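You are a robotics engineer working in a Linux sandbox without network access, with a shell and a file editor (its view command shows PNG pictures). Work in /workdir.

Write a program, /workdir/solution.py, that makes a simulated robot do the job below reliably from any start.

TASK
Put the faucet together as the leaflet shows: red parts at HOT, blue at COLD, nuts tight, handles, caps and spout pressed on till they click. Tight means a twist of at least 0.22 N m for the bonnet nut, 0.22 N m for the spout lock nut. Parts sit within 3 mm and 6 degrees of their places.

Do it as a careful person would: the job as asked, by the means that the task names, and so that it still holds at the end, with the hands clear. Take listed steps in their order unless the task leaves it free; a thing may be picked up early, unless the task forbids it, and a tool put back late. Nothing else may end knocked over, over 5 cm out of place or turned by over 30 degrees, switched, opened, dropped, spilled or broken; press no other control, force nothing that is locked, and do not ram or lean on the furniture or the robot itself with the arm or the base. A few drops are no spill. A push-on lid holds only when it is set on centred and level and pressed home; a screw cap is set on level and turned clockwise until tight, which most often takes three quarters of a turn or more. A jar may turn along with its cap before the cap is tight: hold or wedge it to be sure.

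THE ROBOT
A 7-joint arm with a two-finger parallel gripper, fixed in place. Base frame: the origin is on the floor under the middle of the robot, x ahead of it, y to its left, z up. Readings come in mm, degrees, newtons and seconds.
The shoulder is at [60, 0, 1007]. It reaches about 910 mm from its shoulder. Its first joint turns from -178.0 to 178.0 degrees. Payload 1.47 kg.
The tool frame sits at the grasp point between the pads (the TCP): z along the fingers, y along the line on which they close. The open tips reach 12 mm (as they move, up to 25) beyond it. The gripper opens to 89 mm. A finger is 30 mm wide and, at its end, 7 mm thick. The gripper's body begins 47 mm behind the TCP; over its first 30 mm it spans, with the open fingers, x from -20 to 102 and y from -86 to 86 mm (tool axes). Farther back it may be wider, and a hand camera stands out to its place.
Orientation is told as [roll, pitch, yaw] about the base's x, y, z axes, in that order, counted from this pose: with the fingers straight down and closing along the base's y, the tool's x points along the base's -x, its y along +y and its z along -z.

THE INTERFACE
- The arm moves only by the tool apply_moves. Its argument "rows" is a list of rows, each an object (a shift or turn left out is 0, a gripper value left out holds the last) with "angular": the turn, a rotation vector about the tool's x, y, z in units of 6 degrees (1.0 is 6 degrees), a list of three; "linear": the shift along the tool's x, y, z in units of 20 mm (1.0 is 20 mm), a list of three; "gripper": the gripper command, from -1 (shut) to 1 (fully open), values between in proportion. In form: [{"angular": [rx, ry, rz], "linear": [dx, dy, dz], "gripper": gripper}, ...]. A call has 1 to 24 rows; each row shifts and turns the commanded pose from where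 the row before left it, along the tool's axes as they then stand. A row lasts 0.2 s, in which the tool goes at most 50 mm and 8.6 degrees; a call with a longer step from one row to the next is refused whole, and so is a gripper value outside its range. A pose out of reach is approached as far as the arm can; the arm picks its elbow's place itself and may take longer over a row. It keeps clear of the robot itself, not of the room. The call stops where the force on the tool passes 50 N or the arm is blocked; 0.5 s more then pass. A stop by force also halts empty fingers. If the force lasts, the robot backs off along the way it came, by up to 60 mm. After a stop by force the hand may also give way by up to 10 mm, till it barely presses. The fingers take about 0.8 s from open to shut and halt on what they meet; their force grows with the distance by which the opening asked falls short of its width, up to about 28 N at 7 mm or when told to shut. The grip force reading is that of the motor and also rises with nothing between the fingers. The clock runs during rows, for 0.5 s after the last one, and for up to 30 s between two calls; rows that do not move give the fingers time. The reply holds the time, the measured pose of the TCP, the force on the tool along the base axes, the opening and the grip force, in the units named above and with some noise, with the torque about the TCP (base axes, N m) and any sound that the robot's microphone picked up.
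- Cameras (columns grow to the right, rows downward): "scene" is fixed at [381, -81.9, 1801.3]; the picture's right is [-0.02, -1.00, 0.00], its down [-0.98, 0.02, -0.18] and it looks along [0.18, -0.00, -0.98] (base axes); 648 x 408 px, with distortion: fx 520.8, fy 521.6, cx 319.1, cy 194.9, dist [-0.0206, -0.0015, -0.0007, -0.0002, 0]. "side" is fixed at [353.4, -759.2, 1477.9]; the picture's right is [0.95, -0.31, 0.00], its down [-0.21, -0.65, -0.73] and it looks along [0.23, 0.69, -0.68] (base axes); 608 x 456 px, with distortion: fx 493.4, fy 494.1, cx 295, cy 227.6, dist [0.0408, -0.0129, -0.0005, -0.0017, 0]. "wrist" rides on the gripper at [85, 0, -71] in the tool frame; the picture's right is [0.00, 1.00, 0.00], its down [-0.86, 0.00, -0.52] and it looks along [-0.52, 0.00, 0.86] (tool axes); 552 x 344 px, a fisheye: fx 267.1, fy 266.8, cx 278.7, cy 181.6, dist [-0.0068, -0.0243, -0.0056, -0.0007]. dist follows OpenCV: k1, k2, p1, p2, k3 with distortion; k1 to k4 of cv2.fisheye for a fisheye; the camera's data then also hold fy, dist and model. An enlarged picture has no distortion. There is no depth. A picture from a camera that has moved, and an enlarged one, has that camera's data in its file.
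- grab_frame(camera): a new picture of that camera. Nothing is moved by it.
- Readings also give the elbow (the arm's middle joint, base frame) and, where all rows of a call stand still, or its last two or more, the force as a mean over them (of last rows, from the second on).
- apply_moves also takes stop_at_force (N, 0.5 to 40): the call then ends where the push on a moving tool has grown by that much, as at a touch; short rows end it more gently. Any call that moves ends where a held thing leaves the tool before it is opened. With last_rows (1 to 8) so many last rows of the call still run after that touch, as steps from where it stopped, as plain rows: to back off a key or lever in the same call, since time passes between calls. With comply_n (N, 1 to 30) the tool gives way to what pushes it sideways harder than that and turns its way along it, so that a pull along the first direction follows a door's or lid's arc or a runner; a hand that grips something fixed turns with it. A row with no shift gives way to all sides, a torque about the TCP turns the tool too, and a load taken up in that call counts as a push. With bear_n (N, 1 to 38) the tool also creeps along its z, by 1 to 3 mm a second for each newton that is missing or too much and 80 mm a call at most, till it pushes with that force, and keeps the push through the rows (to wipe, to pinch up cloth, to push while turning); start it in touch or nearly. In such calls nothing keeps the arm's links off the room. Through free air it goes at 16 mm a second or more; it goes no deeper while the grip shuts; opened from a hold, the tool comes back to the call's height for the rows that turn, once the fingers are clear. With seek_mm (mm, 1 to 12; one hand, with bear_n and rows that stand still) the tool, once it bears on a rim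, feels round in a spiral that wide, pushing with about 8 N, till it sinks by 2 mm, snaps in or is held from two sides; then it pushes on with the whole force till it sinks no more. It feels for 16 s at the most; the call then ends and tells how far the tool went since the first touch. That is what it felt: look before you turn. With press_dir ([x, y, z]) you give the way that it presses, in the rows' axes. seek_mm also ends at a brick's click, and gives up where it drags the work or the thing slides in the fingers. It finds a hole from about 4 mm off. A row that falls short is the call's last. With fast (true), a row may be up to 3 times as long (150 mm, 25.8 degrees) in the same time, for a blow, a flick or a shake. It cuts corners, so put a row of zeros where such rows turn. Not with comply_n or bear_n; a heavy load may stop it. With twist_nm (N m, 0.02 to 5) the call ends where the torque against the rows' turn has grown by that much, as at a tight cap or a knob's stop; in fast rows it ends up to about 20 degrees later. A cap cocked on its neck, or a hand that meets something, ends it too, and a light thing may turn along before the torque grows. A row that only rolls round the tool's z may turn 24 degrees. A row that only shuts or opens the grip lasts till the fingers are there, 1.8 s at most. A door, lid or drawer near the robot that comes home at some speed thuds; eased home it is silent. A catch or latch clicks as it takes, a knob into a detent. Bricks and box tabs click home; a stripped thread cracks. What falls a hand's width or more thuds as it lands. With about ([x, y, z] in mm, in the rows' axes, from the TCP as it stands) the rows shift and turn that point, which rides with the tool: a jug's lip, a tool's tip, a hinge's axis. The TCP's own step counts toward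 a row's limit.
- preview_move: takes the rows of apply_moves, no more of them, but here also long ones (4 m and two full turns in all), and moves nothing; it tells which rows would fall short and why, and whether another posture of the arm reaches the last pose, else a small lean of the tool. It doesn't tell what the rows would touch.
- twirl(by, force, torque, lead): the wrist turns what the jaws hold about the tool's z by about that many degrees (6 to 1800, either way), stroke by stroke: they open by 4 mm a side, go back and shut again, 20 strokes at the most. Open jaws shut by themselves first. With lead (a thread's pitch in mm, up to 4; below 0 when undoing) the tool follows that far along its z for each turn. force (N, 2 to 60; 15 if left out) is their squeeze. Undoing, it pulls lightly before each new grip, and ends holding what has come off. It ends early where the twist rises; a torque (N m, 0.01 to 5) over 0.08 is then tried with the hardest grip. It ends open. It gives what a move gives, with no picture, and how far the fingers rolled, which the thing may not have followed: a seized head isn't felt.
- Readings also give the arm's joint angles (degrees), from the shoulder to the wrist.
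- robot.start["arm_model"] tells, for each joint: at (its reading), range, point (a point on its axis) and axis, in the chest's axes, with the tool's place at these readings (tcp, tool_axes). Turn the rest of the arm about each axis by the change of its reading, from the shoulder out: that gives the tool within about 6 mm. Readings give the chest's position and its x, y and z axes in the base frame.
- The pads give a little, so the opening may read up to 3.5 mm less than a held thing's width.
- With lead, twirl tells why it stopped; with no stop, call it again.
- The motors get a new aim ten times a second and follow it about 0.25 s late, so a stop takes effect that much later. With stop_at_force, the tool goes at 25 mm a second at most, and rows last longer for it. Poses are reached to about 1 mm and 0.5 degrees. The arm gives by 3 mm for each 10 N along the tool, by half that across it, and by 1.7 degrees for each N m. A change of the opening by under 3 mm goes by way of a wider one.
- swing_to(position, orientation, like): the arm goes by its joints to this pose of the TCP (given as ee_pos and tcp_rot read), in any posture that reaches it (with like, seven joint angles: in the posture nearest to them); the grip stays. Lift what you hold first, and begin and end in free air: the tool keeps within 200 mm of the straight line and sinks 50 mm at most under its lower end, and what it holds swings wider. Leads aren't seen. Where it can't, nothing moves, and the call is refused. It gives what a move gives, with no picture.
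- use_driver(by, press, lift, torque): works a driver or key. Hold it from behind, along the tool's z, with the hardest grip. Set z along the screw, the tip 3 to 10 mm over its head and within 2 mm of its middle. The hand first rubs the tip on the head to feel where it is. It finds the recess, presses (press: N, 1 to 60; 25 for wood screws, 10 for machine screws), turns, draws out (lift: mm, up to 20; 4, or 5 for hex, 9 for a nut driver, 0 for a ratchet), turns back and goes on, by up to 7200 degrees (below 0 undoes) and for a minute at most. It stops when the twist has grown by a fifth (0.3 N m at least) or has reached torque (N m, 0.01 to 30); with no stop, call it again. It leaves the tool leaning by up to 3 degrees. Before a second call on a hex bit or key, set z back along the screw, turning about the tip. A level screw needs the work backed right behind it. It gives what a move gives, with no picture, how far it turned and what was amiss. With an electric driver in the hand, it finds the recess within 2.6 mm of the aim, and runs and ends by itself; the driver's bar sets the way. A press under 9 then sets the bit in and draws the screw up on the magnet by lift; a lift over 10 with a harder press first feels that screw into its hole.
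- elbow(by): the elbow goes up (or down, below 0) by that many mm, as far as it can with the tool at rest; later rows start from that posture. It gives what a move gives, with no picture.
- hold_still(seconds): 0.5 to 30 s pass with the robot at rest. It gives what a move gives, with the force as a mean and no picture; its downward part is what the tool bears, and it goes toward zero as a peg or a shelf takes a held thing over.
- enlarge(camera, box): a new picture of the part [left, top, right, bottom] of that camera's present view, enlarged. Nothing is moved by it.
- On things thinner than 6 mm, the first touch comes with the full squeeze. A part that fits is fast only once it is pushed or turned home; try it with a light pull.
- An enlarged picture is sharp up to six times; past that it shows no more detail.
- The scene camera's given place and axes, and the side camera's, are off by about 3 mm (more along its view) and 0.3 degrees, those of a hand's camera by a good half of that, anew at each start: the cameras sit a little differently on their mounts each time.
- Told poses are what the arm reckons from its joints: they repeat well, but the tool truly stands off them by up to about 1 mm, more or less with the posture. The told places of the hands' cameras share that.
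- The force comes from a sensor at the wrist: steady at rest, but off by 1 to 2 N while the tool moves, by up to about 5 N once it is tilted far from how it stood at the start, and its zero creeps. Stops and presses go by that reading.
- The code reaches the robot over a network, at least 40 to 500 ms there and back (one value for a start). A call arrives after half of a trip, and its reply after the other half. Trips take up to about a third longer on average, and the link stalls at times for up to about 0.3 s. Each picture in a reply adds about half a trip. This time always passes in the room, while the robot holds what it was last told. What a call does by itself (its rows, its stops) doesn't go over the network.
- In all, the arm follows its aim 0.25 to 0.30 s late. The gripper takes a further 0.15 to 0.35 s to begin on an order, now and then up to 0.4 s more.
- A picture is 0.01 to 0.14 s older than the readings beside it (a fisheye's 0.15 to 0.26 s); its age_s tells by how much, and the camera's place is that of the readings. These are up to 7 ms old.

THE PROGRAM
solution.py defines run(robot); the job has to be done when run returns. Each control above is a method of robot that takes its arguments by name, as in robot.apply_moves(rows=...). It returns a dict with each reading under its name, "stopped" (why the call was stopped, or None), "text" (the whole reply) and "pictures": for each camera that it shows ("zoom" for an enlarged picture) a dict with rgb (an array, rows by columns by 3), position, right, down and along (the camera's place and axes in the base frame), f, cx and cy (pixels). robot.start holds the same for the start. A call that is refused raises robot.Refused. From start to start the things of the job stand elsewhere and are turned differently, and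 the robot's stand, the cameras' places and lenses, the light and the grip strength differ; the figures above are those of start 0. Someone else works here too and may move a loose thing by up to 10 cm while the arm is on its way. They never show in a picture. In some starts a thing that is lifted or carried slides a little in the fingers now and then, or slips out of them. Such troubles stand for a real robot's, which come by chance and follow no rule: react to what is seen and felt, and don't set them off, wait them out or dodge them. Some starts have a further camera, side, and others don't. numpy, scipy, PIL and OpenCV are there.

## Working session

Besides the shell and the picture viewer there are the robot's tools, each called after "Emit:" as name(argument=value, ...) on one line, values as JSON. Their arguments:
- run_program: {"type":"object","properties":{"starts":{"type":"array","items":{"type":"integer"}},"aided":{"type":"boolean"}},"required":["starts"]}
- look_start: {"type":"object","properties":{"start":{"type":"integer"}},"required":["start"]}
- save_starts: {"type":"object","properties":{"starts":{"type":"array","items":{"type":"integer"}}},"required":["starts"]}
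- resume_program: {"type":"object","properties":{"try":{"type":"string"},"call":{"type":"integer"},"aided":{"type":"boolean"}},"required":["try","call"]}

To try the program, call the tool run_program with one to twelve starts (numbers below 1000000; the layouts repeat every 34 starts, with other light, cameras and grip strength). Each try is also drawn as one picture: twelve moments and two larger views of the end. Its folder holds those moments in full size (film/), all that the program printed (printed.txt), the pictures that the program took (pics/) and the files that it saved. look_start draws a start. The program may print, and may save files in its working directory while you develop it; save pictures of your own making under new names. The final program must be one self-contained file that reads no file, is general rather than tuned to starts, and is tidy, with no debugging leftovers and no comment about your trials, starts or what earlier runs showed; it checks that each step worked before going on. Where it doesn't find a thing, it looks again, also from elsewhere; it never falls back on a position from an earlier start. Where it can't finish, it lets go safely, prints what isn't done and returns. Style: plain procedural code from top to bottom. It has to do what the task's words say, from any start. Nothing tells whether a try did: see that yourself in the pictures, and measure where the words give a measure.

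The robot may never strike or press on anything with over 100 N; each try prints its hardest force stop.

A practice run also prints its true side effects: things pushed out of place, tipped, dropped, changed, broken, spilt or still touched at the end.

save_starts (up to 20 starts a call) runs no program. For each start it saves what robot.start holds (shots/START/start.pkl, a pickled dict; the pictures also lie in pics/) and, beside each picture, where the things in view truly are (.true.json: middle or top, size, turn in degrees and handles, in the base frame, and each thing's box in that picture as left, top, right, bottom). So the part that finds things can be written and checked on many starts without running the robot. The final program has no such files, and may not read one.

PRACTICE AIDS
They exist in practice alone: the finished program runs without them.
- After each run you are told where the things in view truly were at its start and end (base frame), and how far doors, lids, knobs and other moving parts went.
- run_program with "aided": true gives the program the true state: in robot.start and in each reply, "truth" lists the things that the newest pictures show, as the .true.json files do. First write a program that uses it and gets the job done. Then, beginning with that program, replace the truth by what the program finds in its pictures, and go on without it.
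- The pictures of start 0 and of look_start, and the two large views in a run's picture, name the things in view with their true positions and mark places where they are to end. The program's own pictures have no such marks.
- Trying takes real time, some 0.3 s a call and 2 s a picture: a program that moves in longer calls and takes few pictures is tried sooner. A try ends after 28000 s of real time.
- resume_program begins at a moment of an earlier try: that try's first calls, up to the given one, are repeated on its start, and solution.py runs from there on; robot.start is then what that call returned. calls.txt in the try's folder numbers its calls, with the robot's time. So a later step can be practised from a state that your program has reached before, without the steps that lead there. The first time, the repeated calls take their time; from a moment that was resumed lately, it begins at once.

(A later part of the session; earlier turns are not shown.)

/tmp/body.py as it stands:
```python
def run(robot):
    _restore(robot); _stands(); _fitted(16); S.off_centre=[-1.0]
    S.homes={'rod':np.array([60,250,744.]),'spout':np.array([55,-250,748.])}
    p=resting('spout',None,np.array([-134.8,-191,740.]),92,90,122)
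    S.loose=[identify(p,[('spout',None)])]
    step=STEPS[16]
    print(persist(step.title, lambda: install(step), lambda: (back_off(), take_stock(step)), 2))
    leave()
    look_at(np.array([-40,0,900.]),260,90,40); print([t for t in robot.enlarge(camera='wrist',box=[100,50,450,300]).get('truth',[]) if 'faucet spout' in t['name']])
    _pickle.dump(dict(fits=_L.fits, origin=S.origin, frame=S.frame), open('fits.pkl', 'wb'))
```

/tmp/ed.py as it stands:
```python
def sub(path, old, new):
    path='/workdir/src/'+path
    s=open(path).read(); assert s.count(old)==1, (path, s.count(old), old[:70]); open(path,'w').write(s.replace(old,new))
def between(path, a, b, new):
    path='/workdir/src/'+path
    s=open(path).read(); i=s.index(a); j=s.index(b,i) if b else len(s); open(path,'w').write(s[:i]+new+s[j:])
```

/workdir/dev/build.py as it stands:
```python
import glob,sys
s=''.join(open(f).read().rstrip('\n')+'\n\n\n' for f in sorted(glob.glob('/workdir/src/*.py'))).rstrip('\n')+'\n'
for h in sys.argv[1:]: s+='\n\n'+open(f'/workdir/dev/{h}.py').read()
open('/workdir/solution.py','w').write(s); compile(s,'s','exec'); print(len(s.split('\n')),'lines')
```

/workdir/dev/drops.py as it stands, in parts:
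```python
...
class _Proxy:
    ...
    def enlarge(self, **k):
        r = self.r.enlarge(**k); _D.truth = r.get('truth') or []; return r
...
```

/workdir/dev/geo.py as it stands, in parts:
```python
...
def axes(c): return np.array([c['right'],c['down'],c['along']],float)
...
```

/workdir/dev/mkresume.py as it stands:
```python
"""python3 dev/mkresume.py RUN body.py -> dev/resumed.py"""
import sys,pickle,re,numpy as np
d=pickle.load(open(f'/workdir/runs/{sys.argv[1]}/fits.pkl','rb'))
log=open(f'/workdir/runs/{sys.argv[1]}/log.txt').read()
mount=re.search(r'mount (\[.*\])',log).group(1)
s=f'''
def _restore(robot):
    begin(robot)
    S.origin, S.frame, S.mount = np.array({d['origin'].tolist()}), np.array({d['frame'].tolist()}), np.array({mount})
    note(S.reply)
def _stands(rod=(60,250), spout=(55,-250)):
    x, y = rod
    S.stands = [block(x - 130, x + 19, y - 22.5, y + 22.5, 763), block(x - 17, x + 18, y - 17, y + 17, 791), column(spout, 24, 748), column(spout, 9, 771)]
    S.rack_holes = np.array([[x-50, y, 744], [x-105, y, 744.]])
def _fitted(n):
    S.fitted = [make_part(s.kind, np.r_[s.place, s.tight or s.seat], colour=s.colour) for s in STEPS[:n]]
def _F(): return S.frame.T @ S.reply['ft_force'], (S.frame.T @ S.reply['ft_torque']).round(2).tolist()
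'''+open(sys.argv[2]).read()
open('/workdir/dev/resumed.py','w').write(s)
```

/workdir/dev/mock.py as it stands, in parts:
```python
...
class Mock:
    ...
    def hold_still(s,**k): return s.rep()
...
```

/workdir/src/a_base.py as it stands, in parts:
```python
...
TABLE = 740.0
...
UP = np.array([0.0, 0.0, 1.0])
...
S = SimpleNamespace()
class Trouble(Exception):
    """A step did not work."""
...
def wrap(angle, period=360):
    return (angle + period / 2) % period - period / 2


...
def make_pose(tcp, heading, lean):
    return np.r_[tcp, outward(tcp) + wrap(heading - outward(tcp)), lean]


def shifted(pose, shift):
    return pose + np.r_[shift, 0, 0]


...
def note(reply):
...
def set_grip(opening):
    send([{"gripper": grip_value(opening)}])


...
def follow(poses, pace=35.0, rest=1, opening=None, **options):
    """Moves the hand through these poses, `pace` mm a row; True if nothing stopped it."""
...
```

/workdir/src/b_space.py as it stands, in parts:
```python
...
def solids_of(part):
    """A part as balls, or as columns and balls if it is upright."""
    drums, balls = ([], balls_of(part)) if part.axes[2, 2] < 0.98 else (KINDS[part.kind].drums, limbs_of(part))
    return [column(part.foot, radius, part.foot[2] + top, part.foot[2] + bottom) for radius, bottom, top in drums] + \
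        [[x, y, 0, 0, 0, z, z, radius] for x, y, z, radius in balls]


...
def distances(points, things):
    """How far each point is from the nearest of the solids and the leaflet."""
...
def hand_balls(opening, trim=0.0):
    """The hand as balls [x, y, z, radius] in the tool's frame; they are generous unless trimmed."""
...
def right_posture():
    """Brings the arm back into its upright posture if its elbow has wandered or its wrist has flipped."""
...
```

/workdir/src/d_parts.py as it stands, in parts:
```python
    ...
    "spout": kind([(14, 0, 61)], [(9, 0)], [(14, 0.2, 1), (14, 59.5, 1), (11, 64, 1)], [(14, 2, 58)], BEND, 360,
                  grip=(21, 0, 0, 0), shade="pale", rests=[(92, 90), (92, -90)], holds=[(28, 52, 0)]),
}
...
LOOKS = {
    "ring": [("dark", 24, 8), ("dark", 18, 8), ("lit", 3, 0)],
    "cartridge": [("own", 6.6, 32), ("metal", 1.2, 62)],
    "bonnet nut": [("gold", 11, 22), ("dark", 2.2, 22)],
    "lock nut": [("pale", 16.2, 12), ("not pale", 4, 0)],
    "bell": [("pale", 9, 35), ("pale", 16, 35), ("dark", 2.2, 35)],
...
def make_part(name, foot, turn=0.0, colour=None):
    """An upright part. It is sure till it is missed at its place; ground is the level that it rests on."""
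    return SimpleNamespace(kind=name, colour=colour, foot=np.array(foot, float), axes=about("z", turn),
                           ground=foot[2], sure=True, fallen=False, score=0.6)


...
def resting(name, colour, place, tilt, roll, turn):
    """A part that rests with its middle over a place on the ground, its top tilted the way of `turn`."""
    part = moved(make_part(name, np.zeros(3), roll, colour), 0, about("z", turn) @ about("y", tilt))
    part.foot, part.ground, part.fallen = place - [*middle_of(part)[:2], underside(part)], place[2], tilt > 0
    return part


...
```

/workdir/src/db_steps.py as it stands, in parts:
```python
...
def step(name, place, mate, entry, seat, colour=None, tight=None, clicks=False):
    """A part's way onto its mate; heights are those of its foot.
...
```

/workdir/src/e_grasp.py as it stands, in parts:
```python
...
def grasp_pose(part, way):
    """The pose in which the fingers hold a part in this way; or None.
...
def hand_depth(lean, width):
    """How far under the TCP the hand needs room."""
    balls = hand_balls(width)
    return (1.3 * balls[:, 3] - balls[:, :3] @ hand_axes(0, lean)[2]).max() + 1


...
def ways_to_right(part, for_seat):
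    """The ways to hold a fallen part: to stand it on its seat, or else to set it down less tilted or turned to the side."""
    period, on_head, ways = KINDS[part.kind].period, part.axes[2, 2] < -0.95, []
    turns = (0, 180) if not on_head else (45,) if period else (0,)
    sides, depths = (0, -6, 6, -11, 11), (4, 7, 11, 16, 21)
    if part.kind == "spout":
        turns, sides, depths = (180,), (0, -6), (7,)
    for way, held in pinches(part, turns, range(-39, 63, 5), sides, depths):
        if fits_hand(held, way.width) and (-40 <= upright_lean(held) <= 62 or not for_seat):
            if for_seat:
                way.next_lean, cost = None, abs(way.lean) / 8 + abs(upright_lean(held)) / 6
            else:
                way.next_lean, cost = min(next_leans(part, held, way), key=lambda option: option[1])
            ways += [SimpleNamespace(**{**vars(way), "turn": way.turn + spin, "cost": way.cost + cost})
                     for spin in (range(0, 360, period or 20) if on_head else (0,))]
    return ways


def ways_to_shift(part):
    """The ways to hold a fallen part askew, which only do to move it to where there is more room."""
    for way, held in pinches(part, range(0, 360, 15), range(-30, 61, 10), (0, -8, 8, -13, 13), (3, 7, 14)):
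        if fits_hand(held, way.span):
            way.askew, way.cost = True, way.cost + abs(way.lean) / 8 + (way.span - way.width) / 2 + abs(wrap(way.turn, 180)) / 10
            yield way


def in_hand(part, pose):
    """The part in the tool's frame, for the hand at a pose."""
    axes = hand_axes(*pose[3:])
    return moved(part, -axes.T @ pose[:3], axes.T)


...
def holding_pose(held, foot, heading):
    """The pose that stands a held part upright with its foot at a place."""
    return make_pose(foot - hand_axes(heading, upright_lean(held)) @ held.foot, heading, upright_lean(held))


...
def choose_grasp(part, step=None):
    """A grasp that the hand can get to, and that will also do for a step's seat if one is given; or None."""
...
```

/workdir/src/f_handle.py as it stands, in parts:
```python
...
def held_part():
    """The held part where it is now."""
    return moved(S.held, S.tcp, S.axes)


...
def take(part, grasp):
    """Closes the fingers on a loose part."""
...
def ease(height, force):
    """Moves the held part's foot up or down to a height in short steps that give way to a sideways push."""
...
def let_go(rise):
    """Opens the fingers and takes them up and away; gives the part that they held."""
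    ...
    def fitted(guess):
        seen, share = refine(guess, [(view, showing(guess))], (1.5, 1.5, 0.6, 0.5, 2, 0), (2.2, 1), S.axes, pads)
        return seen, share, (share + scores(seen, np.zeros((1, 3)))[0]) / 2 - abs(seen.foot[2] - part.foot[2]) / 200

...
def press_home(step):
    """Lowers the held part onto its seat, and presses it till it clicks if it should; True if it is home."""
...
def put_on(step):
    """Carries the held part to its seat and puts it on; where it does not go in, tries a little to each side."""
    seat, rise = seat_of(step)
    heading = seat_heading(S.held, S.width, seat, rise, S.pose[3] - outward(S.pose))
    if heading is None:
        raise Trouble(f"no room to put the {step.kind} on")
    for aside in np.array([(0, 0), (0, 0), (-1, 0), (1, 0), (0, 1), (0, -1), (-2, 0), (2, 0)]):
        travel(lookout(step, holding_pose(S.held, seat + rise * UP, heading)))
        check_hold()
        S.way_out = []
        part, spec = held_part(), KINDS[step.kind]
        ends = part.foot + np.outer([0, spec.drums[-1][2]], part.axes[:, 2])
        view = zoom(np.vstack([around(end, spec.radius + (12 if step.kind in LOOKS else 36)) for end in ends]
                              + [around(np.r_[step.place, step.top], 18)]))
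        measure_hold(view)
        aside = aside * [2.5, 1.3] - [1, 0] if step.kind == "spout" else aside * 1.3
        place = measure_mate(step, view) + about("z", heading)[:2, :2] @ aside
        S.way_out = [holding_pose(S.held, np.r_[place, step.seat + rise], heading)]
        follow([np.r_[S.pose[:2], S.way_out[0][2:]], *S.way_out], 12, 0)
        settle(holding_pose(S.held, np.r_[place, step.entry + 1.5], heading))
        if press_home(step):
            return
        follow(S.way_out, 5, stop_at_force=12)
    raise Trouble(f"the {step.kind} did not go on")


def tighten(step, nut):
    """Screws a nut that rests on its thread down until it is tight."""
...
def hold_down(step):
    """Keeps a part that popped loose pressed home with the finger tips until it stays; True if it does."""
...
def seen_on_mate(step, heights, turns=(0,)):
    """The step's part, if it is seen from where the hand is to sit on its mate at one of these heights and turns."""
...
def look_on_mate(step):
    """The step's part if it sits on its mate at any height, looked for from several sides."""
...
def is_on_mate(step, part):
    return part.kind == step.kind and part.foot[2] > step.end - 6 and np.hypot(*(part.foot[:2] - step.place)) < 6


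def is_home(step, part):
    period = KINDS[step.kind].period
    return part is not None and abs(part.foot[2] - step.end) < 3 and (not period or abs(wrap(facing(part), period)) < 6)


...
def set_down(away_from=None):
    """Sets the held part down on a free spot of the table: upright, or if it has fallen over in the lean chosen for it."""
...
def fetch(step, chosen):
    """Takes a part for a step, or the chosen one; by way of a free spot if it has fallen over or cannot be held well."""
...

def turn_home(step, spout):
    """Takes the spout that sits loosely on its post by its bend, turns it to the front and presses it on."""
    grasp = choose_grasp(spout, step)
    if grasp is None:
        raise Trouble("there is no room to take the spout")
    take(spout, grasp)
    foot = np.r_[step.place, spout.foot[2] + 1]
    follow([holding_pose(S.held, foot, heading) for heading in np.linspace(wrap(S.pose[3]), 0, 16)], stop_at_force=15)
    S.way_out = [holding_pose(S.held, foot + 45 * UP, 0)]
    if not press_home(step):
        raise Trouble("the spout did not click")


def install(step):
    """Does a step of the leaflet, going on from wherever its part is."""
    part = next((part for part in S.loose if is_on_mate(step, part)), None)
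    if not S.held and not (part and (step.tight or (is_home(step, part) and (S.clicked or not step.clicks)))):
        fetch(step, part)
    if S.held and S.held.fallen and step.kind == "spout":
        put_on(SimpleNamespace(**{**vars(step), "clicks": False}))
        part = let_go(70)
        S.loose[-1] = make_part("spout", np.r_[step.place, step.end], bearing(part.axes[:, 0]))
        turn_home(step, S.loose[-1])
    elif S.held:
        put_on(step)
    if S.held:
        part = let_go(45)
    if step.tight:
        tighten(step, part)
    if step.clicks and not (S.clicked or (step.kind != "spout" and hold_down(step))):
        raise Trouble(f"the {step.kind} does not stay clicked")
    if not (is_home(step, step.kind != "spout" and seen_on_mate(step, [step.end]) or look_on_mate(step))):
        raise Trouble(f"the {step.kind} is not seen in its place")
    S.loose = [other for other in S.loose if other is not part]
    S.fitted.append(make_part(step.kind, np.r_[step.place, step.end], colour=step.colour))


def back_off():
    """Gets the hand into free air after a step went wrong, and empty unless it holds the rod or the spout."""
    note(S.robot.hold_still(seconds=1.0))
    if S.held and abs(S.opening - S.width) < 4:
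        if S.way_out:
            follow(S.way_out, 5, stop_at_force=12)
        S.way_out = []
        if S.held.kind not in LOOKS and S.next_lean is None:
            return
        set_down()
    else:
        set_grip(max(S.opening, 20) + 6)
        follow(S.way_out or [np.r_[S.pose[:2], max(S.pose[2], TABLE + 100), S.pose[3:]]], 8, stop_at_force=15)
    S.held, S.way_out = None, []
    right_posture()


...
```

View /workdir/pics/m.png

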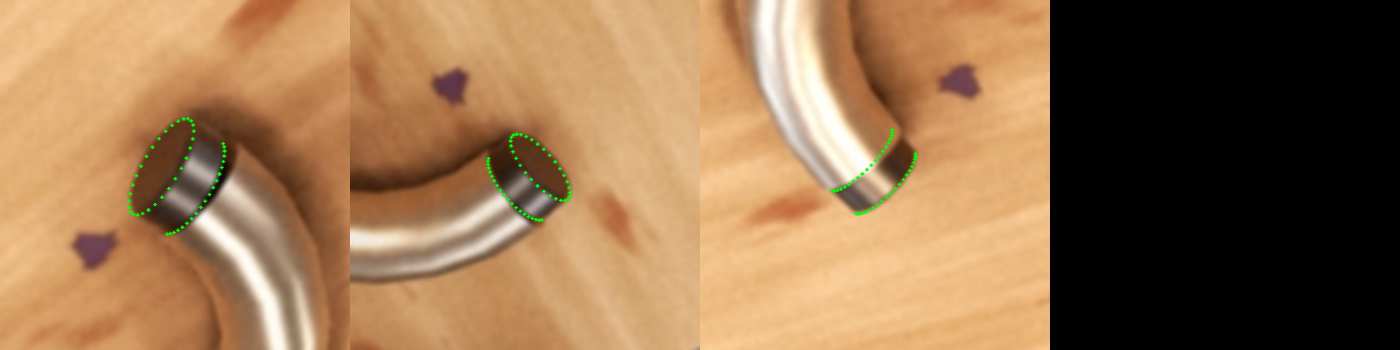

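```bash
cd /workdir; awk '$2>1338 && $2<1366' runs/049_start68/calls.txt; sed -n 1,12p runs/049_start68/log.txt | cut -c1-250
```

```text
491 1341.7 s apply_moves
492 1342.9 s apply_moves
493 1343.2 s enlarge
494 1346.7 s apply_moves
495 1347.9 s apply_moves
496 1349.3 s apply_moves
497 1350.7 s apply_moves
498 1352.0 s apply_moves
499 1359.1 s apply_moves
500 1361.9 s apply_moves
501 1362.2 s enlarge
502 1363.9 s apply_moves
503 1365.3 s apply_moves
  1321   identify 1  spout mid [-134.8 -191.   754. ] tilt 92 facing 122 under 740.0 score 0.60 ->  spout mid [-134.5 -190.7  753.6] tilt 93 facing 122 under 740.0 score 0.69 24s
  1321  == STEP spout on the middle post real 683 calls 6
  1321   pick spout [ -63.9 -219.1  757.2] pose [ -99.2 -164.6  768.7  -58.    61. ] side -6 slack 8  spout mid [-134.5 -190.7  753.6] tilt 93 facing 122 under 740.0 score 0.69 depth 7 hold (28, 52, 0) next None
  1343     fit 2 look_closely spout at [ -64.5 -218.9  757.2] d [-0.6  0.3  0. ] rot [ 0. -0.  0.] share 0.76 n 116
  1351   picked open 28.1 grip 27.7 held [21.6 -1.  63. ] j [-23.4, 58.3, 18.8, 104.9, 55.6, -61.5, -27.2]
  1362     fit 3 fitted spout at [  0.1  -1.4 871.6] d [ 0.7 -0.6 -0.5] rot [-0.1  0.8  0. ] share 0.58 n 83
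  1362     fit 4 fitted spout at [ -1.4  -3.4 871.2] d [ 1.  -0.5 -0.6] rot [0.1 1.7 0. ] share 0.55 n 83
  1362     fit 5 fitted spout at [ -0.1  -1.8 871.7] d [ 0.8 -0.6 -0.7] rot [-0.1  1.4  0. ] share 0.63 n 83
  1362     fit 6 fitted spout at [ -4.   -8.4 874.9] d [ 0.8 -1.  -0.8] rot [0.2 1.  0. ] share 0.63 n 81
  1362     fit 7 fitted spout at [ -5.4 -10.  874.3] d [ 0.6 -0.7 -1. ] rot [ 0.1  1.7 -0. ] share 0.57 n 72
  1362     fit 8 measure_mate post at [  0.1   0.1 798. ] d [0.1 0.1 0. ] rot [0. 0. 0.] share 0.97 n 29
  1368    settle miss [-0.1  0.4  1.9 -0.1  0. ] pose [  -9.5  -10.8  919.4 -123.4  -40.7]
```

```bash
cd /workdir; cat > /tmp/body2.py <<'E'
def run(robot):
    _restore(robot); _stands(); _fitted(16)
    ims=[]
    def shot(label):
        note(robot.hold_still(seconds=0.6))
        im=robot.enlarge(camera='wrist',box=[130,40,430,340])['pictures']['zoom']['rgb'].copy()
        cv2.putText(im,label,(4,20),0,0.7,(0,255,0),2); ims.append(cv2.resize(im,(400,400)))
        print(label,np.round(S.force,1),_F()[1],S.opening,np.round(S.pose,1))
    shot('open'); set_grip(0); shot('shut')
    for h in (6,12,25):
        follow([shifted(S.pose,h*UP)],5,0); shot('up %d'%h)
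    note(robot.hold_still(seconds=5)); shot('5 s')
    p=S.pose.copy(); p[2]+=40; p[4]=15; follow([p],22); shot('lean 15')
    p[4]=-32; follow([p],22); shot('lean -32')
    cv2.imwrite('m.png',np.vstack([np.hstack(ims[:4]),np.hstack(ims[4:])])[...,::-1])
E
python3 dev/mkresume.py 038_start68 /tmp/body2.py; python3 dev/build.py resumed
```

```text
1877 lines
```

Emit:
resume_program(try="049_start68", call=496)

```text
start 68: the program ran to its end; ended at 1380 s after 25 calls; force stops 0; side effects: faucet spout is still touched; picture: runs/050_start68/film.png
truly, at the start (base frame, mm): base ring middle [546.0, 157.0, 744.0], turned 176.0 degrees; base ring middle [531.0, -110.0, 744.0], turned 157.0 degrees; base ring middle [511.0, -378.0, 744.0], turned -83.0 degrees; red cartridge middle [775.0, 166.0, 771.0], turned -51.0 degrees; tall trim bell middle [711.0, 184.0, 757.0], turned 176.0 degrees; blue cartridge middle [597.0, 3.0, 771.0], turned -56.0 degrees; tall trim bell middle [596.0, -370.0, 757.0], turned -165.0 degrees; low spout collar middle [539.0, 75.0, 751.0], turned 132.0 degrees; lift rod middle [775.0, 130.0, 805.0], turned -90.0 degrees; bonnet nut middle [534.0, -4.0, 751.0], turned 22.0 degrees; cross handle middle [644.0, 62.0, 753.0], turned -177.0 degrees; red index cap middle [624.0, -45.0, 747.0], turned -93.0 degrees; bonnet nut middle [515.0, -250.0, 751.0], turned 155.0 degrees; cross handle middle [600.0, -223.0, 753.0], turned -1.0 degrees; blue index cap middle [599.0, -150.0, 747.0], turned -21.0 degrees; spout lock nut middle [615.0, -94.0, 746.0], turned 163.0 degrees
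truly, at the end (base frame, mm): base ring middle [715.0, -121.0, 802.0], turned 152.0 degrees; base ring middle [714.0, -19.0, 802.0], turned 168.0 degrees; base ring middle [715.0, -222.0, 802.0], turned -61.0 degrees; red cartridge middle [715.0, -19.0, 829.0], turned -76.0 degrees; tall trim bell middle [715.0, -20.0, 823.0], turned 159.0 degrees; tall trim bell middle [715.0, -222.0, 823.0], turned -149.0 degrees; low spout collar middle [714.0, -120.0, 817.0], turned 115.0 degrees; lift rod middle [754.0, -121.0, 813.0], turned -110.0 degrees; cross handle middle [715.0, -19.0, 859.0], turned 179.0 degrees; red index cap middle [715.0, -19.0, 874.0], turned -90.0 degrees; cross handle middle [715.0, -222.0, 859.0], turned 0.0 degrees; blue index cap middle [715.0, -222.0, 874.0], turned -99.0 degrees; faucet spout middle [572.0, -289.0, 817.0], turned -141.0 degrees; faucet leaflet middle [894.0, -120.0, 873.0], turned -90.0 degrees
open [-0.5  1.   0.5] [0.0, 0.0, -0.01] 35.5 [-100.4 -164.   769.3  -58.    60.9]
shut [-1.   0.3  1.3] [-0.01, 0.04, 0.04] 28.1 [ -99.6 -164.7  768.4  -58.    61. ]
up 6 [-0.6  1.5 -1.8] [-0.08, -0.09, -0.03] 28.1 [ -99.7 -164.   774.7  -57.9   61. ]
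up 12 [-0.2  1.  -1.6] [-0.01, -0.05, -0.03] 28.1 [ -99.4 -163.8  786.2  -58.    60.8]
up 25 [-0.5  1.1 -2.4] [-0.06, -0.11, -0.02] 28.1 [-100.1 -164.2  811.2  -58.    60.8]
5 s [-0.4  1.3 -2.7] [-0.1, -0.13, -0.03] 28.1 [-100.1 -164.2  811.3  -58.    60.8]
lean 15 [-0.3  0.4 -2.4] [-0.11, -0.15, 0.02] 27.1 [-100.  -164.4  851.8  -57.9   15.4]
lean -32 [-0.3  0.3 -2.3] [-0.08, -0.14, 0.02] 27.1 [-100.  -164.4  851.8  -57.9   15.4]
```

View /workdir/runs/050_start68/m.png

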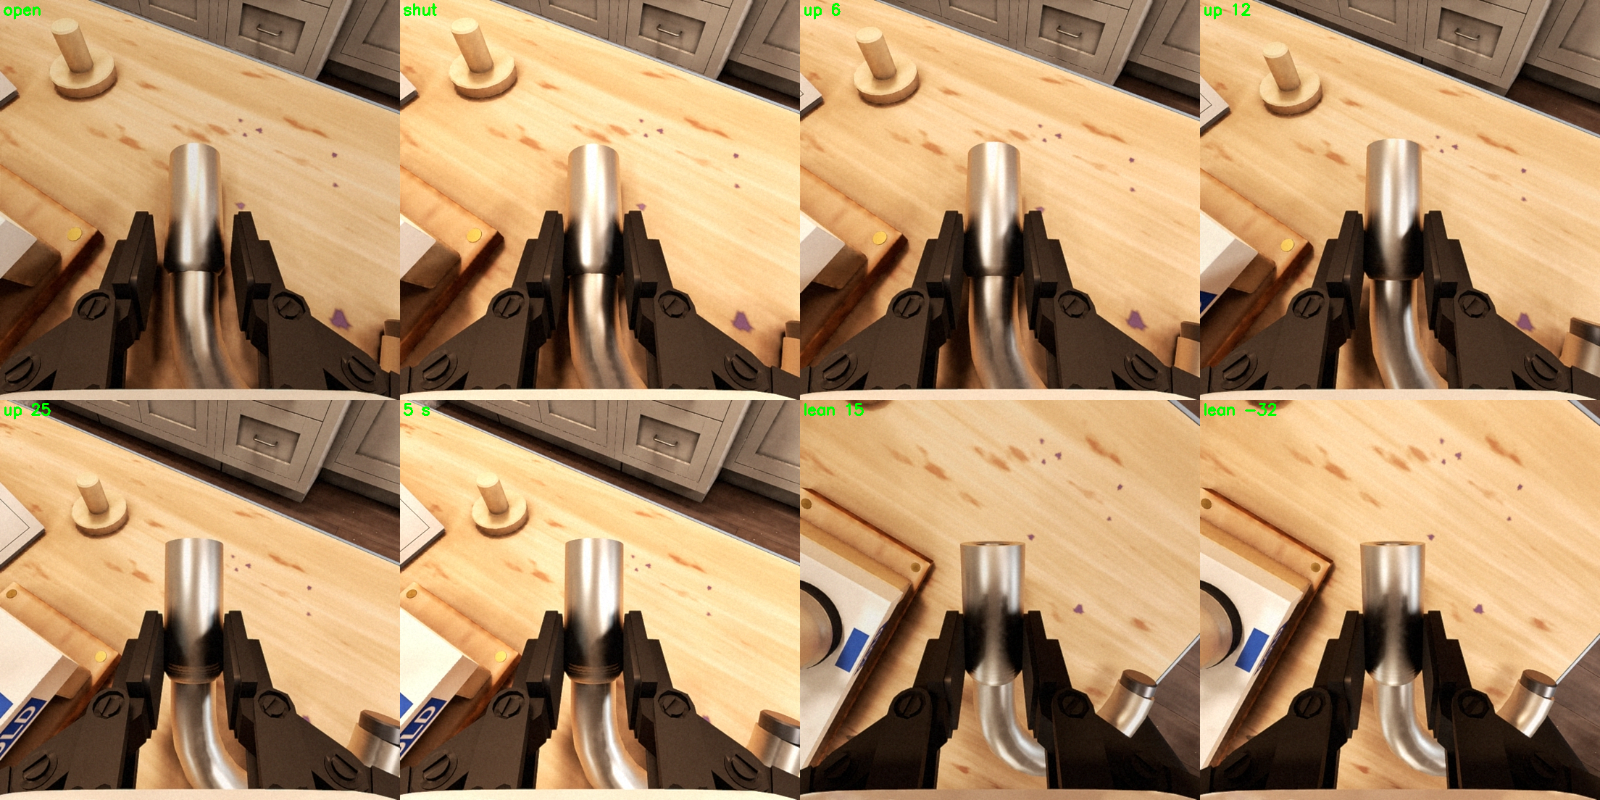

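```bash
cd /workdir; python3 - <<'E'
s=open('/tmp/body2.py').read()
s=s.replace("    shot('open');","    follow([shifted(S.pose, 22*np.array([-0.53,0.85,0])+S.axes@[3,0,-2.4])],5,2)\n    shot('open');")
s=s.replace("p[4]=-32; follow([p],22); shot('lean -32')","travel_p=make_pose(np.array([-120,-120,930.]),-123,-32); follow([travel_p],22); shot('lean -32')")
open('/tmp/body2.py','w').write(s)
E
python3 dev/mkresume.py 038_start68 /tmp/body2.py; python3 dev/build.py resumed
```

```text
1878 lines
```

Emit:
resume_program(try="049_start68", call=496)

```text
start 68: the program ran to its end; ended at 1382 s after 26 calls; force stops 0; side effects: faucet spout is still touched; picture: runs/051_start68/film.png
truly, at the start (base frame, mm): base ring middle [546.0, 157.0, 744.0], turned 176.0 degrees; base ring middle [531.0, -110.0, 744.0], turned 157.0 degrees; base ring middle [511.0, -378.0, 744.0], turned -83.0 degrees; red cartridge middle [775.0, 166.0, 771.0], turned -51.0 degrees; tall trim bell middle [711.0, 184.0, 757.0], turned 176.0 degrees; blue cartridge middle [597.0, 3.0, 771.0], turned -56.0 degrees; tall trim bell middle [596.0, -370.0, 757.0], turned -165.0 degrees; low spout collar middle [539.0, 75.0, 751.0], turned 132.0 degrees; lift rod middle [775.0, 130.0, 805.0], turned -90.0 degrees; bonnet nut middle [534.0, -4.0, 751.0], turned 22.0 degrees; cross handle middle [644.0, 62.0, 753.0], turned -177.0 degrees; red index cap middle [624.0, -45.0, 747.0], turned -93.0 degrees; bonnet nut middle [515.0, -250.0, 751.0], turned 155.0 degrees; cross handle middle [600.0, -223.0, 753.0], turned -1.0 degrees; blue index cap middle [599.0, -150.0, 747.0], turned -21.0 degrees; spout lock nut middle [615.0, -94.0, 746.0], turned 163.0 degrees
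truly, at the end (base frame, mm): base ring middle [715.0, -121.0, 802.0], turned 152.0 degrees; base ring middle [714.0, -19.0, 802.0], turned 168.0 degrees; base ring middle [715.0, -222.0, 802.0], turned -61.0 degrees; tall trim bell middle [715.0, -20.0, 823.0], turned 159.0 degrees; tall trim bell middle [715.0, -222.0, 823.0], turned -149.0 degrees; low spout collar middle [714.0, -120.0, 817.0], turned 115.0 degrees; lift rod middle [754.0, -121.0, 813.0], turned -110.0 degrees; cross handle middle [715.0, -19.0, 859.0], turned 179.0 degrees; red index cap middle [715.0, -19.0, 874.0], turned -90.0 degrees; cross handle middle [715.0, -222.0, 859.0], turned 0.0 degrees; blue index cap middle [715.0, -222.0, 874.0], turned -99.0 degrees; faucet spout middle [565.0, -279.0, 837.0], turned -61.0 degrees; faucet leaflet middle [894.0, -120.0, 873.0], turned -90.0 degrees
open [-0.5  0.9  0.7] [0.03, 0.02, 0.0] 35.5 [-111.7 -145.   772.2  -58.    60.9]
shut [-1.5 -0.2  1.2] [-0.04, 0.02, 0.01] 20.8 [-111.9 -145.3  772.4  -58.    60.9]
up 6 [-0.6  1.1 -2.2] [0.01, -0.09, 0.0] 20.8 [-111.3 -145.   778.2  -57.9   60.7]
up 12 [-0.3  1.2 -2.5] [-0.03, -0.08, -0.05] 20.8 [-111.8 -145.2  790.2  -57.9   60.5]
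up 25 [-0.3  1.1 -2.1] [0.01, -0.05, -0.04] 20.8 [-112.1 -145.   815.1  -57.8   60.8]
5 s [-0.5  1.1 -2.3] [-0.01, -0.08, -0.01] 20.8 [-112.1 -145.   815.1  -57.9   60.8]
lean 15 [ 0.1  0.4 -1.9] [-0.03, -0.05, 0.01] 20.8 [-111.6 -144.9  855.2  -58.3   15. ]
lean -32 [-0.2  0.2 -2.4] [-0.03, -0.1, 0.02] 20.8 [-113.1 -142.2  862.2  -63.6   11.2]
```

View /workdir/runs/051_start68/m.png

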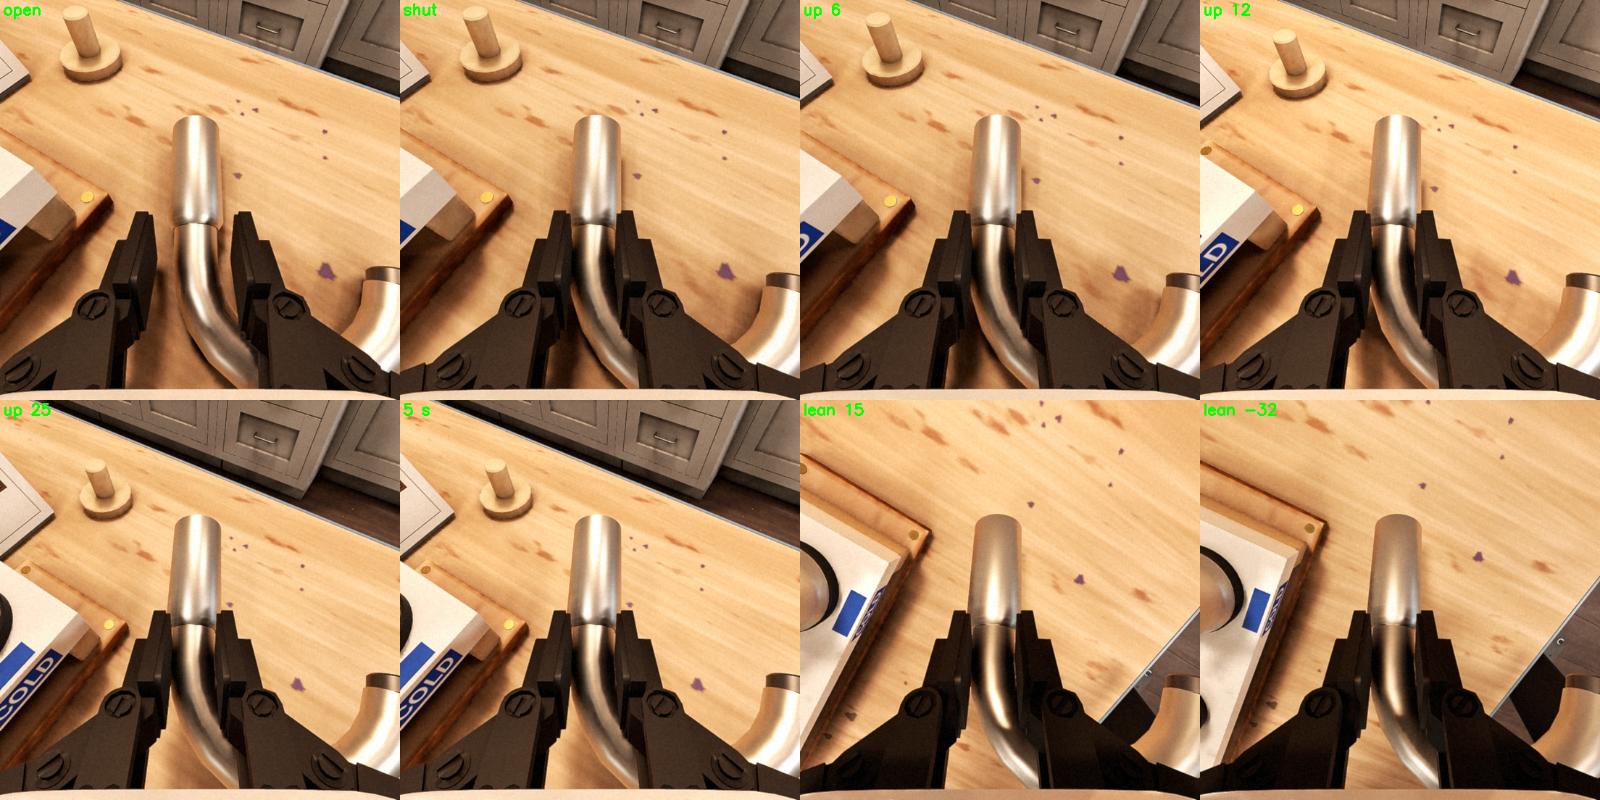

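```bash
cd /workdir; cat > /tmp/e1.py <<'E'
exec(open('/tmp/ed.py').read())
sub('d_parts.py','holds=[(28, 52, 0)]','holds=[(21, 74, 0), (21, 78, 0)]')
sub('e_grasp.py','turns, sides, depths = (180,), (0, -6), (7,)','turns, sides, depths = (180,), (-9, -6), (5,)')
E
python3 /tmp/e1.py; cat > /tmp/t4.py <<'E'
exec(open('/workdir/dev/lib.py').read())
S.off_centre=[0.]; S.shoulder=np.array([-600,100,1007.])
for roll in (90,-90):
  p=resting('spout',None,np.array([-134.8,-191,740.]),92,roll,122)
  for seat in (True,False):
    print(roll,seat,[(w.height,w.lean,w.side,w.span,round(w.cost)) for w in ways_to_right(p,seat)])
w=list(ways_to_shift(p)); print(len(w),sorted([(round(x.cost),x.height,x.turn,x.lean,x.side,x.depth,x.span) for x in w])[:12])
E
python3 /tmp/t4.py; cat dev/t_fallen.py | head -50
```

```text
90 True []
90 False [(74, 46, -6, 25, 132), (74, 51, -9, 25, 135), (78, 36, -9, 25, 130), (78, 41, -9, 25, 132), (78, 46, -9, 25, 133)]
-90 True []
-90 False [(74, 46, -6, 25, 132), (74, 51, -9, 25, 135), (78, 36, -9, 25, 130), (78, 41, -9, 25, 132), (78, 46, -9, 25, 133)]
753 [(8, 74, 0, 0, 0, 7, 25), (8, 74, 180, 0, 0, 7, 25), (9, 74, 0, -10, 0, 7, 25), (9, 74, 0, 10, 0, 7, 25), (9, 74, 180, -10, 0, 7, 25), (9, 74, 180, 10, 0, 7, 25), (9, 78, 0, 0, 0, 7, 28), (9, 78, 180, 0, 0, 7, 28), (10, 74, 0, 0, 8, 7, 25), (10, 74, 180, 0, -8, 7, 25), (10, 78, 0, -10, 0, 7, 28), (10, 78, 0, 0, 8, 7, 25)]
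exec(open('/workdir/dev/lib.py').read())
import time
MID=[(60, 250), (-150, 215), (-150, 0), (-150, -215), (50, -250)]
def case(run,which,nfit,name,colour=None):
    V=run_views(run,3,400); S.backdrop=V[:5]
    ks=[k for k in range(5,len(V)-4) if all(np.linalg.norm(V[k+j].eye-V[j].eye)<12 for j in range(5))]
    k=ks[which]
    S.stands=[block(60 - 130, 60 + 19, 250 - 22.5, 250 + 22.5, 763), block(60 - 17, 60 + 18, 250 - 17, 250 + 17, 791), column((55,-250), 24, 748), column((55,-250), 9, 771)]
    S.fitted=[make_part(s.kind, np.r_[s.place, s.end], colour=s.colour) for s in STEPS[:nfit]]
    S.loose=[]; t=time.time()
    finds=[f for j in range(5) for f in spot_fallen(V[k+j],free_places(np.r_[MID[j],760],190),name,colour)]
    print(run,which,name,[(middle_of(f)[:2].round().astype(int).tolist(),int(f.ground),round(float(f.score),2)) for f in sorted(finds,key=lambda f:-f.score)[:7]],'%.1fs'%(time.time()-t))
case('034_start3',1,8,'bell'); print(' true -228 22')
case('034_start1',1,10,'collar'); print(' true -110 -53; lock nut -184 68')
case('034_start1',2,12,'handle'); print(' none; cap -158 -148')
case('034_start2',0,5,'bonnet nut'); print(' true -116 80')
case('034_start7',0,0,'ring'); print(' none')
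case('034_start6',4,10,'collar'); print(' true -111 -8')
case('034_start2',3,13,'cap','red'); print(' true -63 64')
```

```bash
cd /workdir; cat > /tmp/t4.py <<'E'
exec(open('/workdir/dev/lib.py').read())
S.off_centre=[0.]; S.shoulder=np.array([-600,100,1007.])
p=resting('spout',None,np.array([-134.8,-191,740.]),92,90,122)
for lean in (51,56,61):
  for h in (72,74,76):
    for side in (-9,-11,-12):
      way=SimpleNamespace(turn=180,lean=lean,side=side,depth=5,width=21,height=h,offset=0)
      pose=grasp_pose(p,way); held=in_hand(p,pose)
      balls, model = hand_balls(25), make_part(held.kind, [-300, 0, TABLE])
      points = (balls[:, :3] - held.foot) @ held.axes + model.foot
      d=distances(points, np.float32(solids_of(model))) - balls[:, 3]; k=d.argmin()
      print(lean,h,side,'%.1f'%d[k],balls[k],points[k]-model.foot,'ground %.1f'%(pose[2]-hand_depth(lean,21)-740))
E
python3 /tmp/t4.py
```

```text
51 72 -9 0.6 [ 5.33 12.5  25.32  0.  ] [12.5   7.62 58.92] ground 4.0
51 72 -11 0.1 [ 0.   12.5  25.32  0.  ] [12.5   5.11 61.11] ground 5.6
51 72 -12 -0.2 [ 0.   12.5  25.32  0.  ] [12.5   5.86 60.45] ground 6.4
51 74 -9 0.6 [ 5.33 12.5  25.32  0.  ] [12.5   7.62 60.92] ground 4.0
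51 74 -11 1.5 [ 5.33 12.5  25.32  0.  ] [12.5   9.13 59.61] ground 5.5
51 74 -12 1.5 [ 0.   12.5  25.32  0.  ] [12.5   5.86 62.45] ground 6.3
51 76 -9 0.6 [-16.   -12.5    2.82   0.  ] [-12.5    6.28  93.9 ] ground 3.9
51 76 -11 1.4 [-16.   -12.5   10.57   0.  ] [-12.5    2.71  86.73] ground 5.4
51 76 -12 1.7 [-16.   -12.5   10.57   0.  ] [-12.5    3.46  86.08] ground 6.2
56 72 -9 0.9 [-16.   -12.5    2.82   0.  ] [-12.5    4.7   90.38] ground 4.0
56 72 -11 0.6 [ 0.   12.5  25.32  0.  ] [12.5   6.04 61.59] ground 5.7
56 72 -12 0.3 [ 0.   12.5  25.32  0.  ] [12.5   6.84 61.  ] ground 6.5
56 74 -9 0.1 [-16.   -12.5    2.82   0.  ] [-12.5    4.7   92.38] ground 3.9
56 74 -11 1.4 [-16.   -12.5    2.82   0.  ] [-12.5    6.32  91.2 ] ground 5.6
56 74 -12 1.7 [-16.   -12.5   10.57   0.  ] [-12.5    2.57  84.34] ground 6.4
56 76 -9 -0.3 [-16.   -12.5    2.82   0.  ] [-12.5    4.7   94.38] ground 3.9
56 76 -11 0.7 [-16.   -12.5    2.82   0.  ] [-12.5    6.32  93.2 ] ground 5.5
56 76 -12 1.4 [-16.   -12.5    2.82   0.  ] [-12.5    7.13  92.61] ground 6.4
61 72 -9 0.0 [-16.   -12.5   -4.93   0.  ] [-12.5    7.07  97.36] ground 4.1
61 72 -11 1.2 [ 0.   12.5  25.32  0.  ] [12.5   6.92 62.16] ground 5.8
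61 72 -12 1.0 [ 0.   12.5  25.32  0.  ] [12.5   7.78 61.64] ground 6.7
61 74 -9 -1.0 [-16.   -12.5   -4.93   0.  ] [-12.5    7.07  99.36] ground 4.0
61 74 -11 0.4 [-16.   -12.5    2.82   0.  ] [-12.5    4.79  91.68] ground 5.7
61 74 -12 1.0 [-16.   -12.5    2.82   0.  ] [-12.5    5.65  91.17] ground 6.6
61 76 -9 -1.8 [-16.   -12.5   -4.93   0.  ] [-12.5    7.07 101.36] ground 3.9
61 76 -11 -0.1 [-16.   -12.5    2.82   0.  ] [-12.5    4.79  93.68] ground 5.7
61 76 -12 0.4 [-16.   -12.5    2.82   0.  ] [-12.5    5.65  93.17] ground 6.5
```

```bash
cd /workdir; cat > /tmp/e1.py <<'E'
exec(open('/tmp/ed.py').read())
sub('d_parts.py','holds=[(21, 74, 0), (21, 78, 0)]','holds=[(21, 73, 0), (21, 77, 0)]')
sub('e_grasp.py','(180,), (-9, -6), (5,)','(180,), (-10, -6), (5,)')
between('f_handle.py','def turn_home','def install','''def turn_home(step):
    """Takes the spout that sits loosely on its post by its bend, turns it to the front a little higher up, and presses it on."""
    spout = S.loose[-1]
    grasp = choose_grasp(spout, step)
    if grasp is None:
        raise Trouble("there is no room to take the spout")
    take(spout, grasp)
    S.clicked = False
    ease(step.seat + 14, 14)
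    foot = held_part().foot
    follow([holding_pose(S.held, foot, heading) for heading in np.linspace(wrap(S.pose[3]), 0, 16)], stop_at_force=15)
    S.way_out = [holding_pose(S.held, foot + 35 * UP, 0)]
    if abs(wrap(S.pose[3])) > 2 or not press_home(step):
        raise Trouble("the spout did not click")


''')
E
python3 /tmp/e1.py; cat > /tmp/t4.py <<'E'
exec(open('/workdir/dev/lib.py').read())
S.off_centre=[0.]; S.shoulder=np.array([-600,100,1007.])
for roll in (90,):
  p=resting('spout',None,np.array([-134.8,-191,740.]),92,roll,122)
  for seat in (True,False):
    print(roll,seat,[(w.height,w.lean,w.side,w.span,round(w.cost)) for w in ways_to_right(p,seat)])
E
python3 /tmp/t4.py; grep -n "def at_home" -A8 src/da_find.py
```

```text
90 True [(73, 56, -10, 25, 24)]
90 False [(73, 46, -10, 25, 134), (73, 46, -6, 25, 132), (73, 51, -10, 25, 135), (73, 56, -10, 25, 137), (77, 36, -10, 25, 130), (77, 41, -10, 25, 132), (77, 46, -10, 25, 134), (77, 51, -10, 25, 135)]
224:def at_home(part):
225-    """Whether a part is the lift rod in its rack or the spout on its peg."""
226-    return np.linalg.norm(part.foot - S.homes.get(part.kind, 0)) < 6
227-
228-
229-def still_there(part, sights):
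230-    """Whether a part that was found before is seen as it was."""
231-    for middle, view in sights:
232-        if np.linalg.norm(part.foot - middle) < 230 and in_picture(view, project(view, part.foot)):
```

```bash
cd /workdir; cat > /tmp/e1.py <<'E'
exec(open('/tmp/ed.py').read())
between('f_handle.py','def turn_home','def back_off','''def slip_on(step):
    """Stands the spout that is held from the side loosely on its post, and gives it as it is seen there."""
    put_on(SimpleNamespace(**{**vars(step), "clicks": False}))
    let_go(70)
    S.loose.pop()
    spout = look_on_mate(step)
    if spout is None:
        raise Trouble("the spout is not seen on its post")
    S.loose.append(spout)
    return spout


def turn_home(step, spout):
    """Takes the spout that sits loosely on its post by its bend, turns it to the front a little higher up, and presses it on."""
    grasp = choose_grasp(spout, step)
    if grasp is None:
        raise Trouble("there is no room to take the spout")
    take(spout, grasp)
    S.clicked = False
    ease(step.seat + 14, 14)
    foot = held_part().foot
    if foot[2] > step.seat + 8:
        follow([holding_pose(S.held, foot, heading) for heading in np.linspace(wrap(S.pose[3]), 0, 16)], stop_at_force=15)
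    if abs(wrap(S.pose[3])) > 2 or not press_home(step):
        let_go(45)
        raise Trouble("the spout did not click")


def install(step):
    """Does a step of the leaflet, going on from wherever its part is."""
    part = next((part for part in S.loose if is_on_mate(step, part)), None)
    seated = is_home(step, part) and (S.clicked or not step.clicks)
    if not (S.held or seated or (part and (step.tight or step.kind == "spout"))):
        fetch(step, part)
    if S.held and S.held.fallen and step.kind == "spout":
        part = slip_on(step)
    if S.held:
        put_on(step)
    elif step.kind == "spout" and not seated:
        turn_home(step, part)
    if S.held:
        part = let_go(45)
    if step.tight:
        tighten(step, part)
    if step.clicks and not (S.clicked or (step.kind != "spout" and hold_down(step))):
        raise Trouble(f"the {step.kind} does not stay clicked")
    if not (is_home(step, step.kind != "spout" and seen_on_mate(step, [step.end]) or look_on_mate(step))):
        raise Trouble(f"the {step.kind} is not seen in its place")
    S.loose = [other for other in S.loose if other is not part]
    S.fitted.append(make_part(step.kind, np.r_[step.place, step.end], colour=step.colour))


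''')
sub('f_handle.py','''        if S.held.kind not in LOOKS and S.next_lean is None:
            return
        set_down()
    else:
        set_grip(max(S.opening, 20) + 6)
        follow(S.way_out or [np.r_[S.pose[:2], max(S.pose[2], TABLE + 100), S.pose[3:]]], 8, stop_at_force=15)
    S.held, S.way_out = None, []
    right_posture()''','''        if S.held.kind in LOOKS or S.next_lean is not None:
            set_down()
    else:
        set_grip(max(S.opening, 20) + 6)
        follow(S.way_out or [np.r_[S.pose[:2], max(S.pose[2], TABLE + 100), S.pose[3:]]], 8, stop_at_force=15)
        S.held, S.way_out = None, []
    right_posture()''')
sub('f_handle.py','''- [1, 0] if step.kind == "spout" else aside * 1.3''','''- [1, 0] if step.kind == "spout" and not part.fallen else aside * 1.3''')
E
python3 /tmp/e1.py; python3 dev/mkresume.py 038_start68 /tmp/body.py; python3 dev/build.py hooks resumed
```

```text
1963 lines
```

Emit:
resume_program(try="038_start68", call=478)

```text
start 68: the program ran to its end; ended at 1466 s after 87 calls; force stops 0; side effects: none; picture: runs/052_start68/film.png
truly, at the start (base frame, mm): base ring middle [546.0, 157.0, 744.0], turned 176.0 degrees; base ring middle [531.0, -110.0, 744.0], turned 157.0 degrees; base ring middle [511.0, -378.0, 744.0], turned -83.0 degrees; red cartridge middle [775.0, 166.0, 771.0], turned -51.0 degrees; tall trim bell middle [711.0, 184.0, 757.0], turned 176.0 degrees; blue cartridge middle [597.0, 3.0, 771.0], turned -56.0 degrees; tall trim bell middle [596.0, -370.0, 757.0], turned -165.0 degrees; low spout collar middle [539.0, 75.0, 751.0], turned 132.0 degrees; lift rod middle [775.0, 130.0, 805.0], turned -90.0 degrees; bonnet nut middle [534.0, -4.0, 751.0], turned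 22.0 degrees; cross handle middle [644.0, 62.0, 753.0], turned -177.0 degrees; red index cap middle [624.0, -45.0, 747.0], turned -93.0 degrees; bonnet nut middle [515.0, -250.0, 751.0], turned 155.0 degrees; cross handle middle [600.0, -223.0, 753.0], turned -1.0 degrees; blue index cap middle [599.0, -150.0, 747.0], turned -21.0 degrees; spout lock nut middle [615.0, -94.0, 746.0], turned 163.0 degrees
truly, at the end (base frame, mm): base ring middle [715.0, -121.0, 802.0], turned 152.0 degrees; base ring middle [714.0, -19.0, 802.0], turned 168.0 degrees; base ring middle [715.0, -222.0, 802.0], turned -61.0 degrees; tall trim bell middle [715.0, -20.0, 823.0], turned 159.0 degrees; tall trim bell middle [715.0, -222.0, 823.0], turned -149.0 degrees; low spout collar middle [714.0, -120.0, 817.0], turned 115.0 degrees; lift rod middle [754.0, -121.0, 813.0], turned -110.0 degrees; cross handle middle [715.0, -19.0, 859.0], turned 179.0 degrees; red index cap middle [715.0, -19.0, 874.0], turned -90.0 degrees; cross handle middle [715.0, -222.0, 859.0], turned 0.0 degrees; blue index cap middle [715.0, -222.0, 874.0], turned -99.0 degrees; faucet spout middle [673.0, -121.0, 896.0], turned -90.0 degrees; faucet leaflet middle [894.0, -120.0, 873.0], turned -90.0 degrees
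True
[]
```

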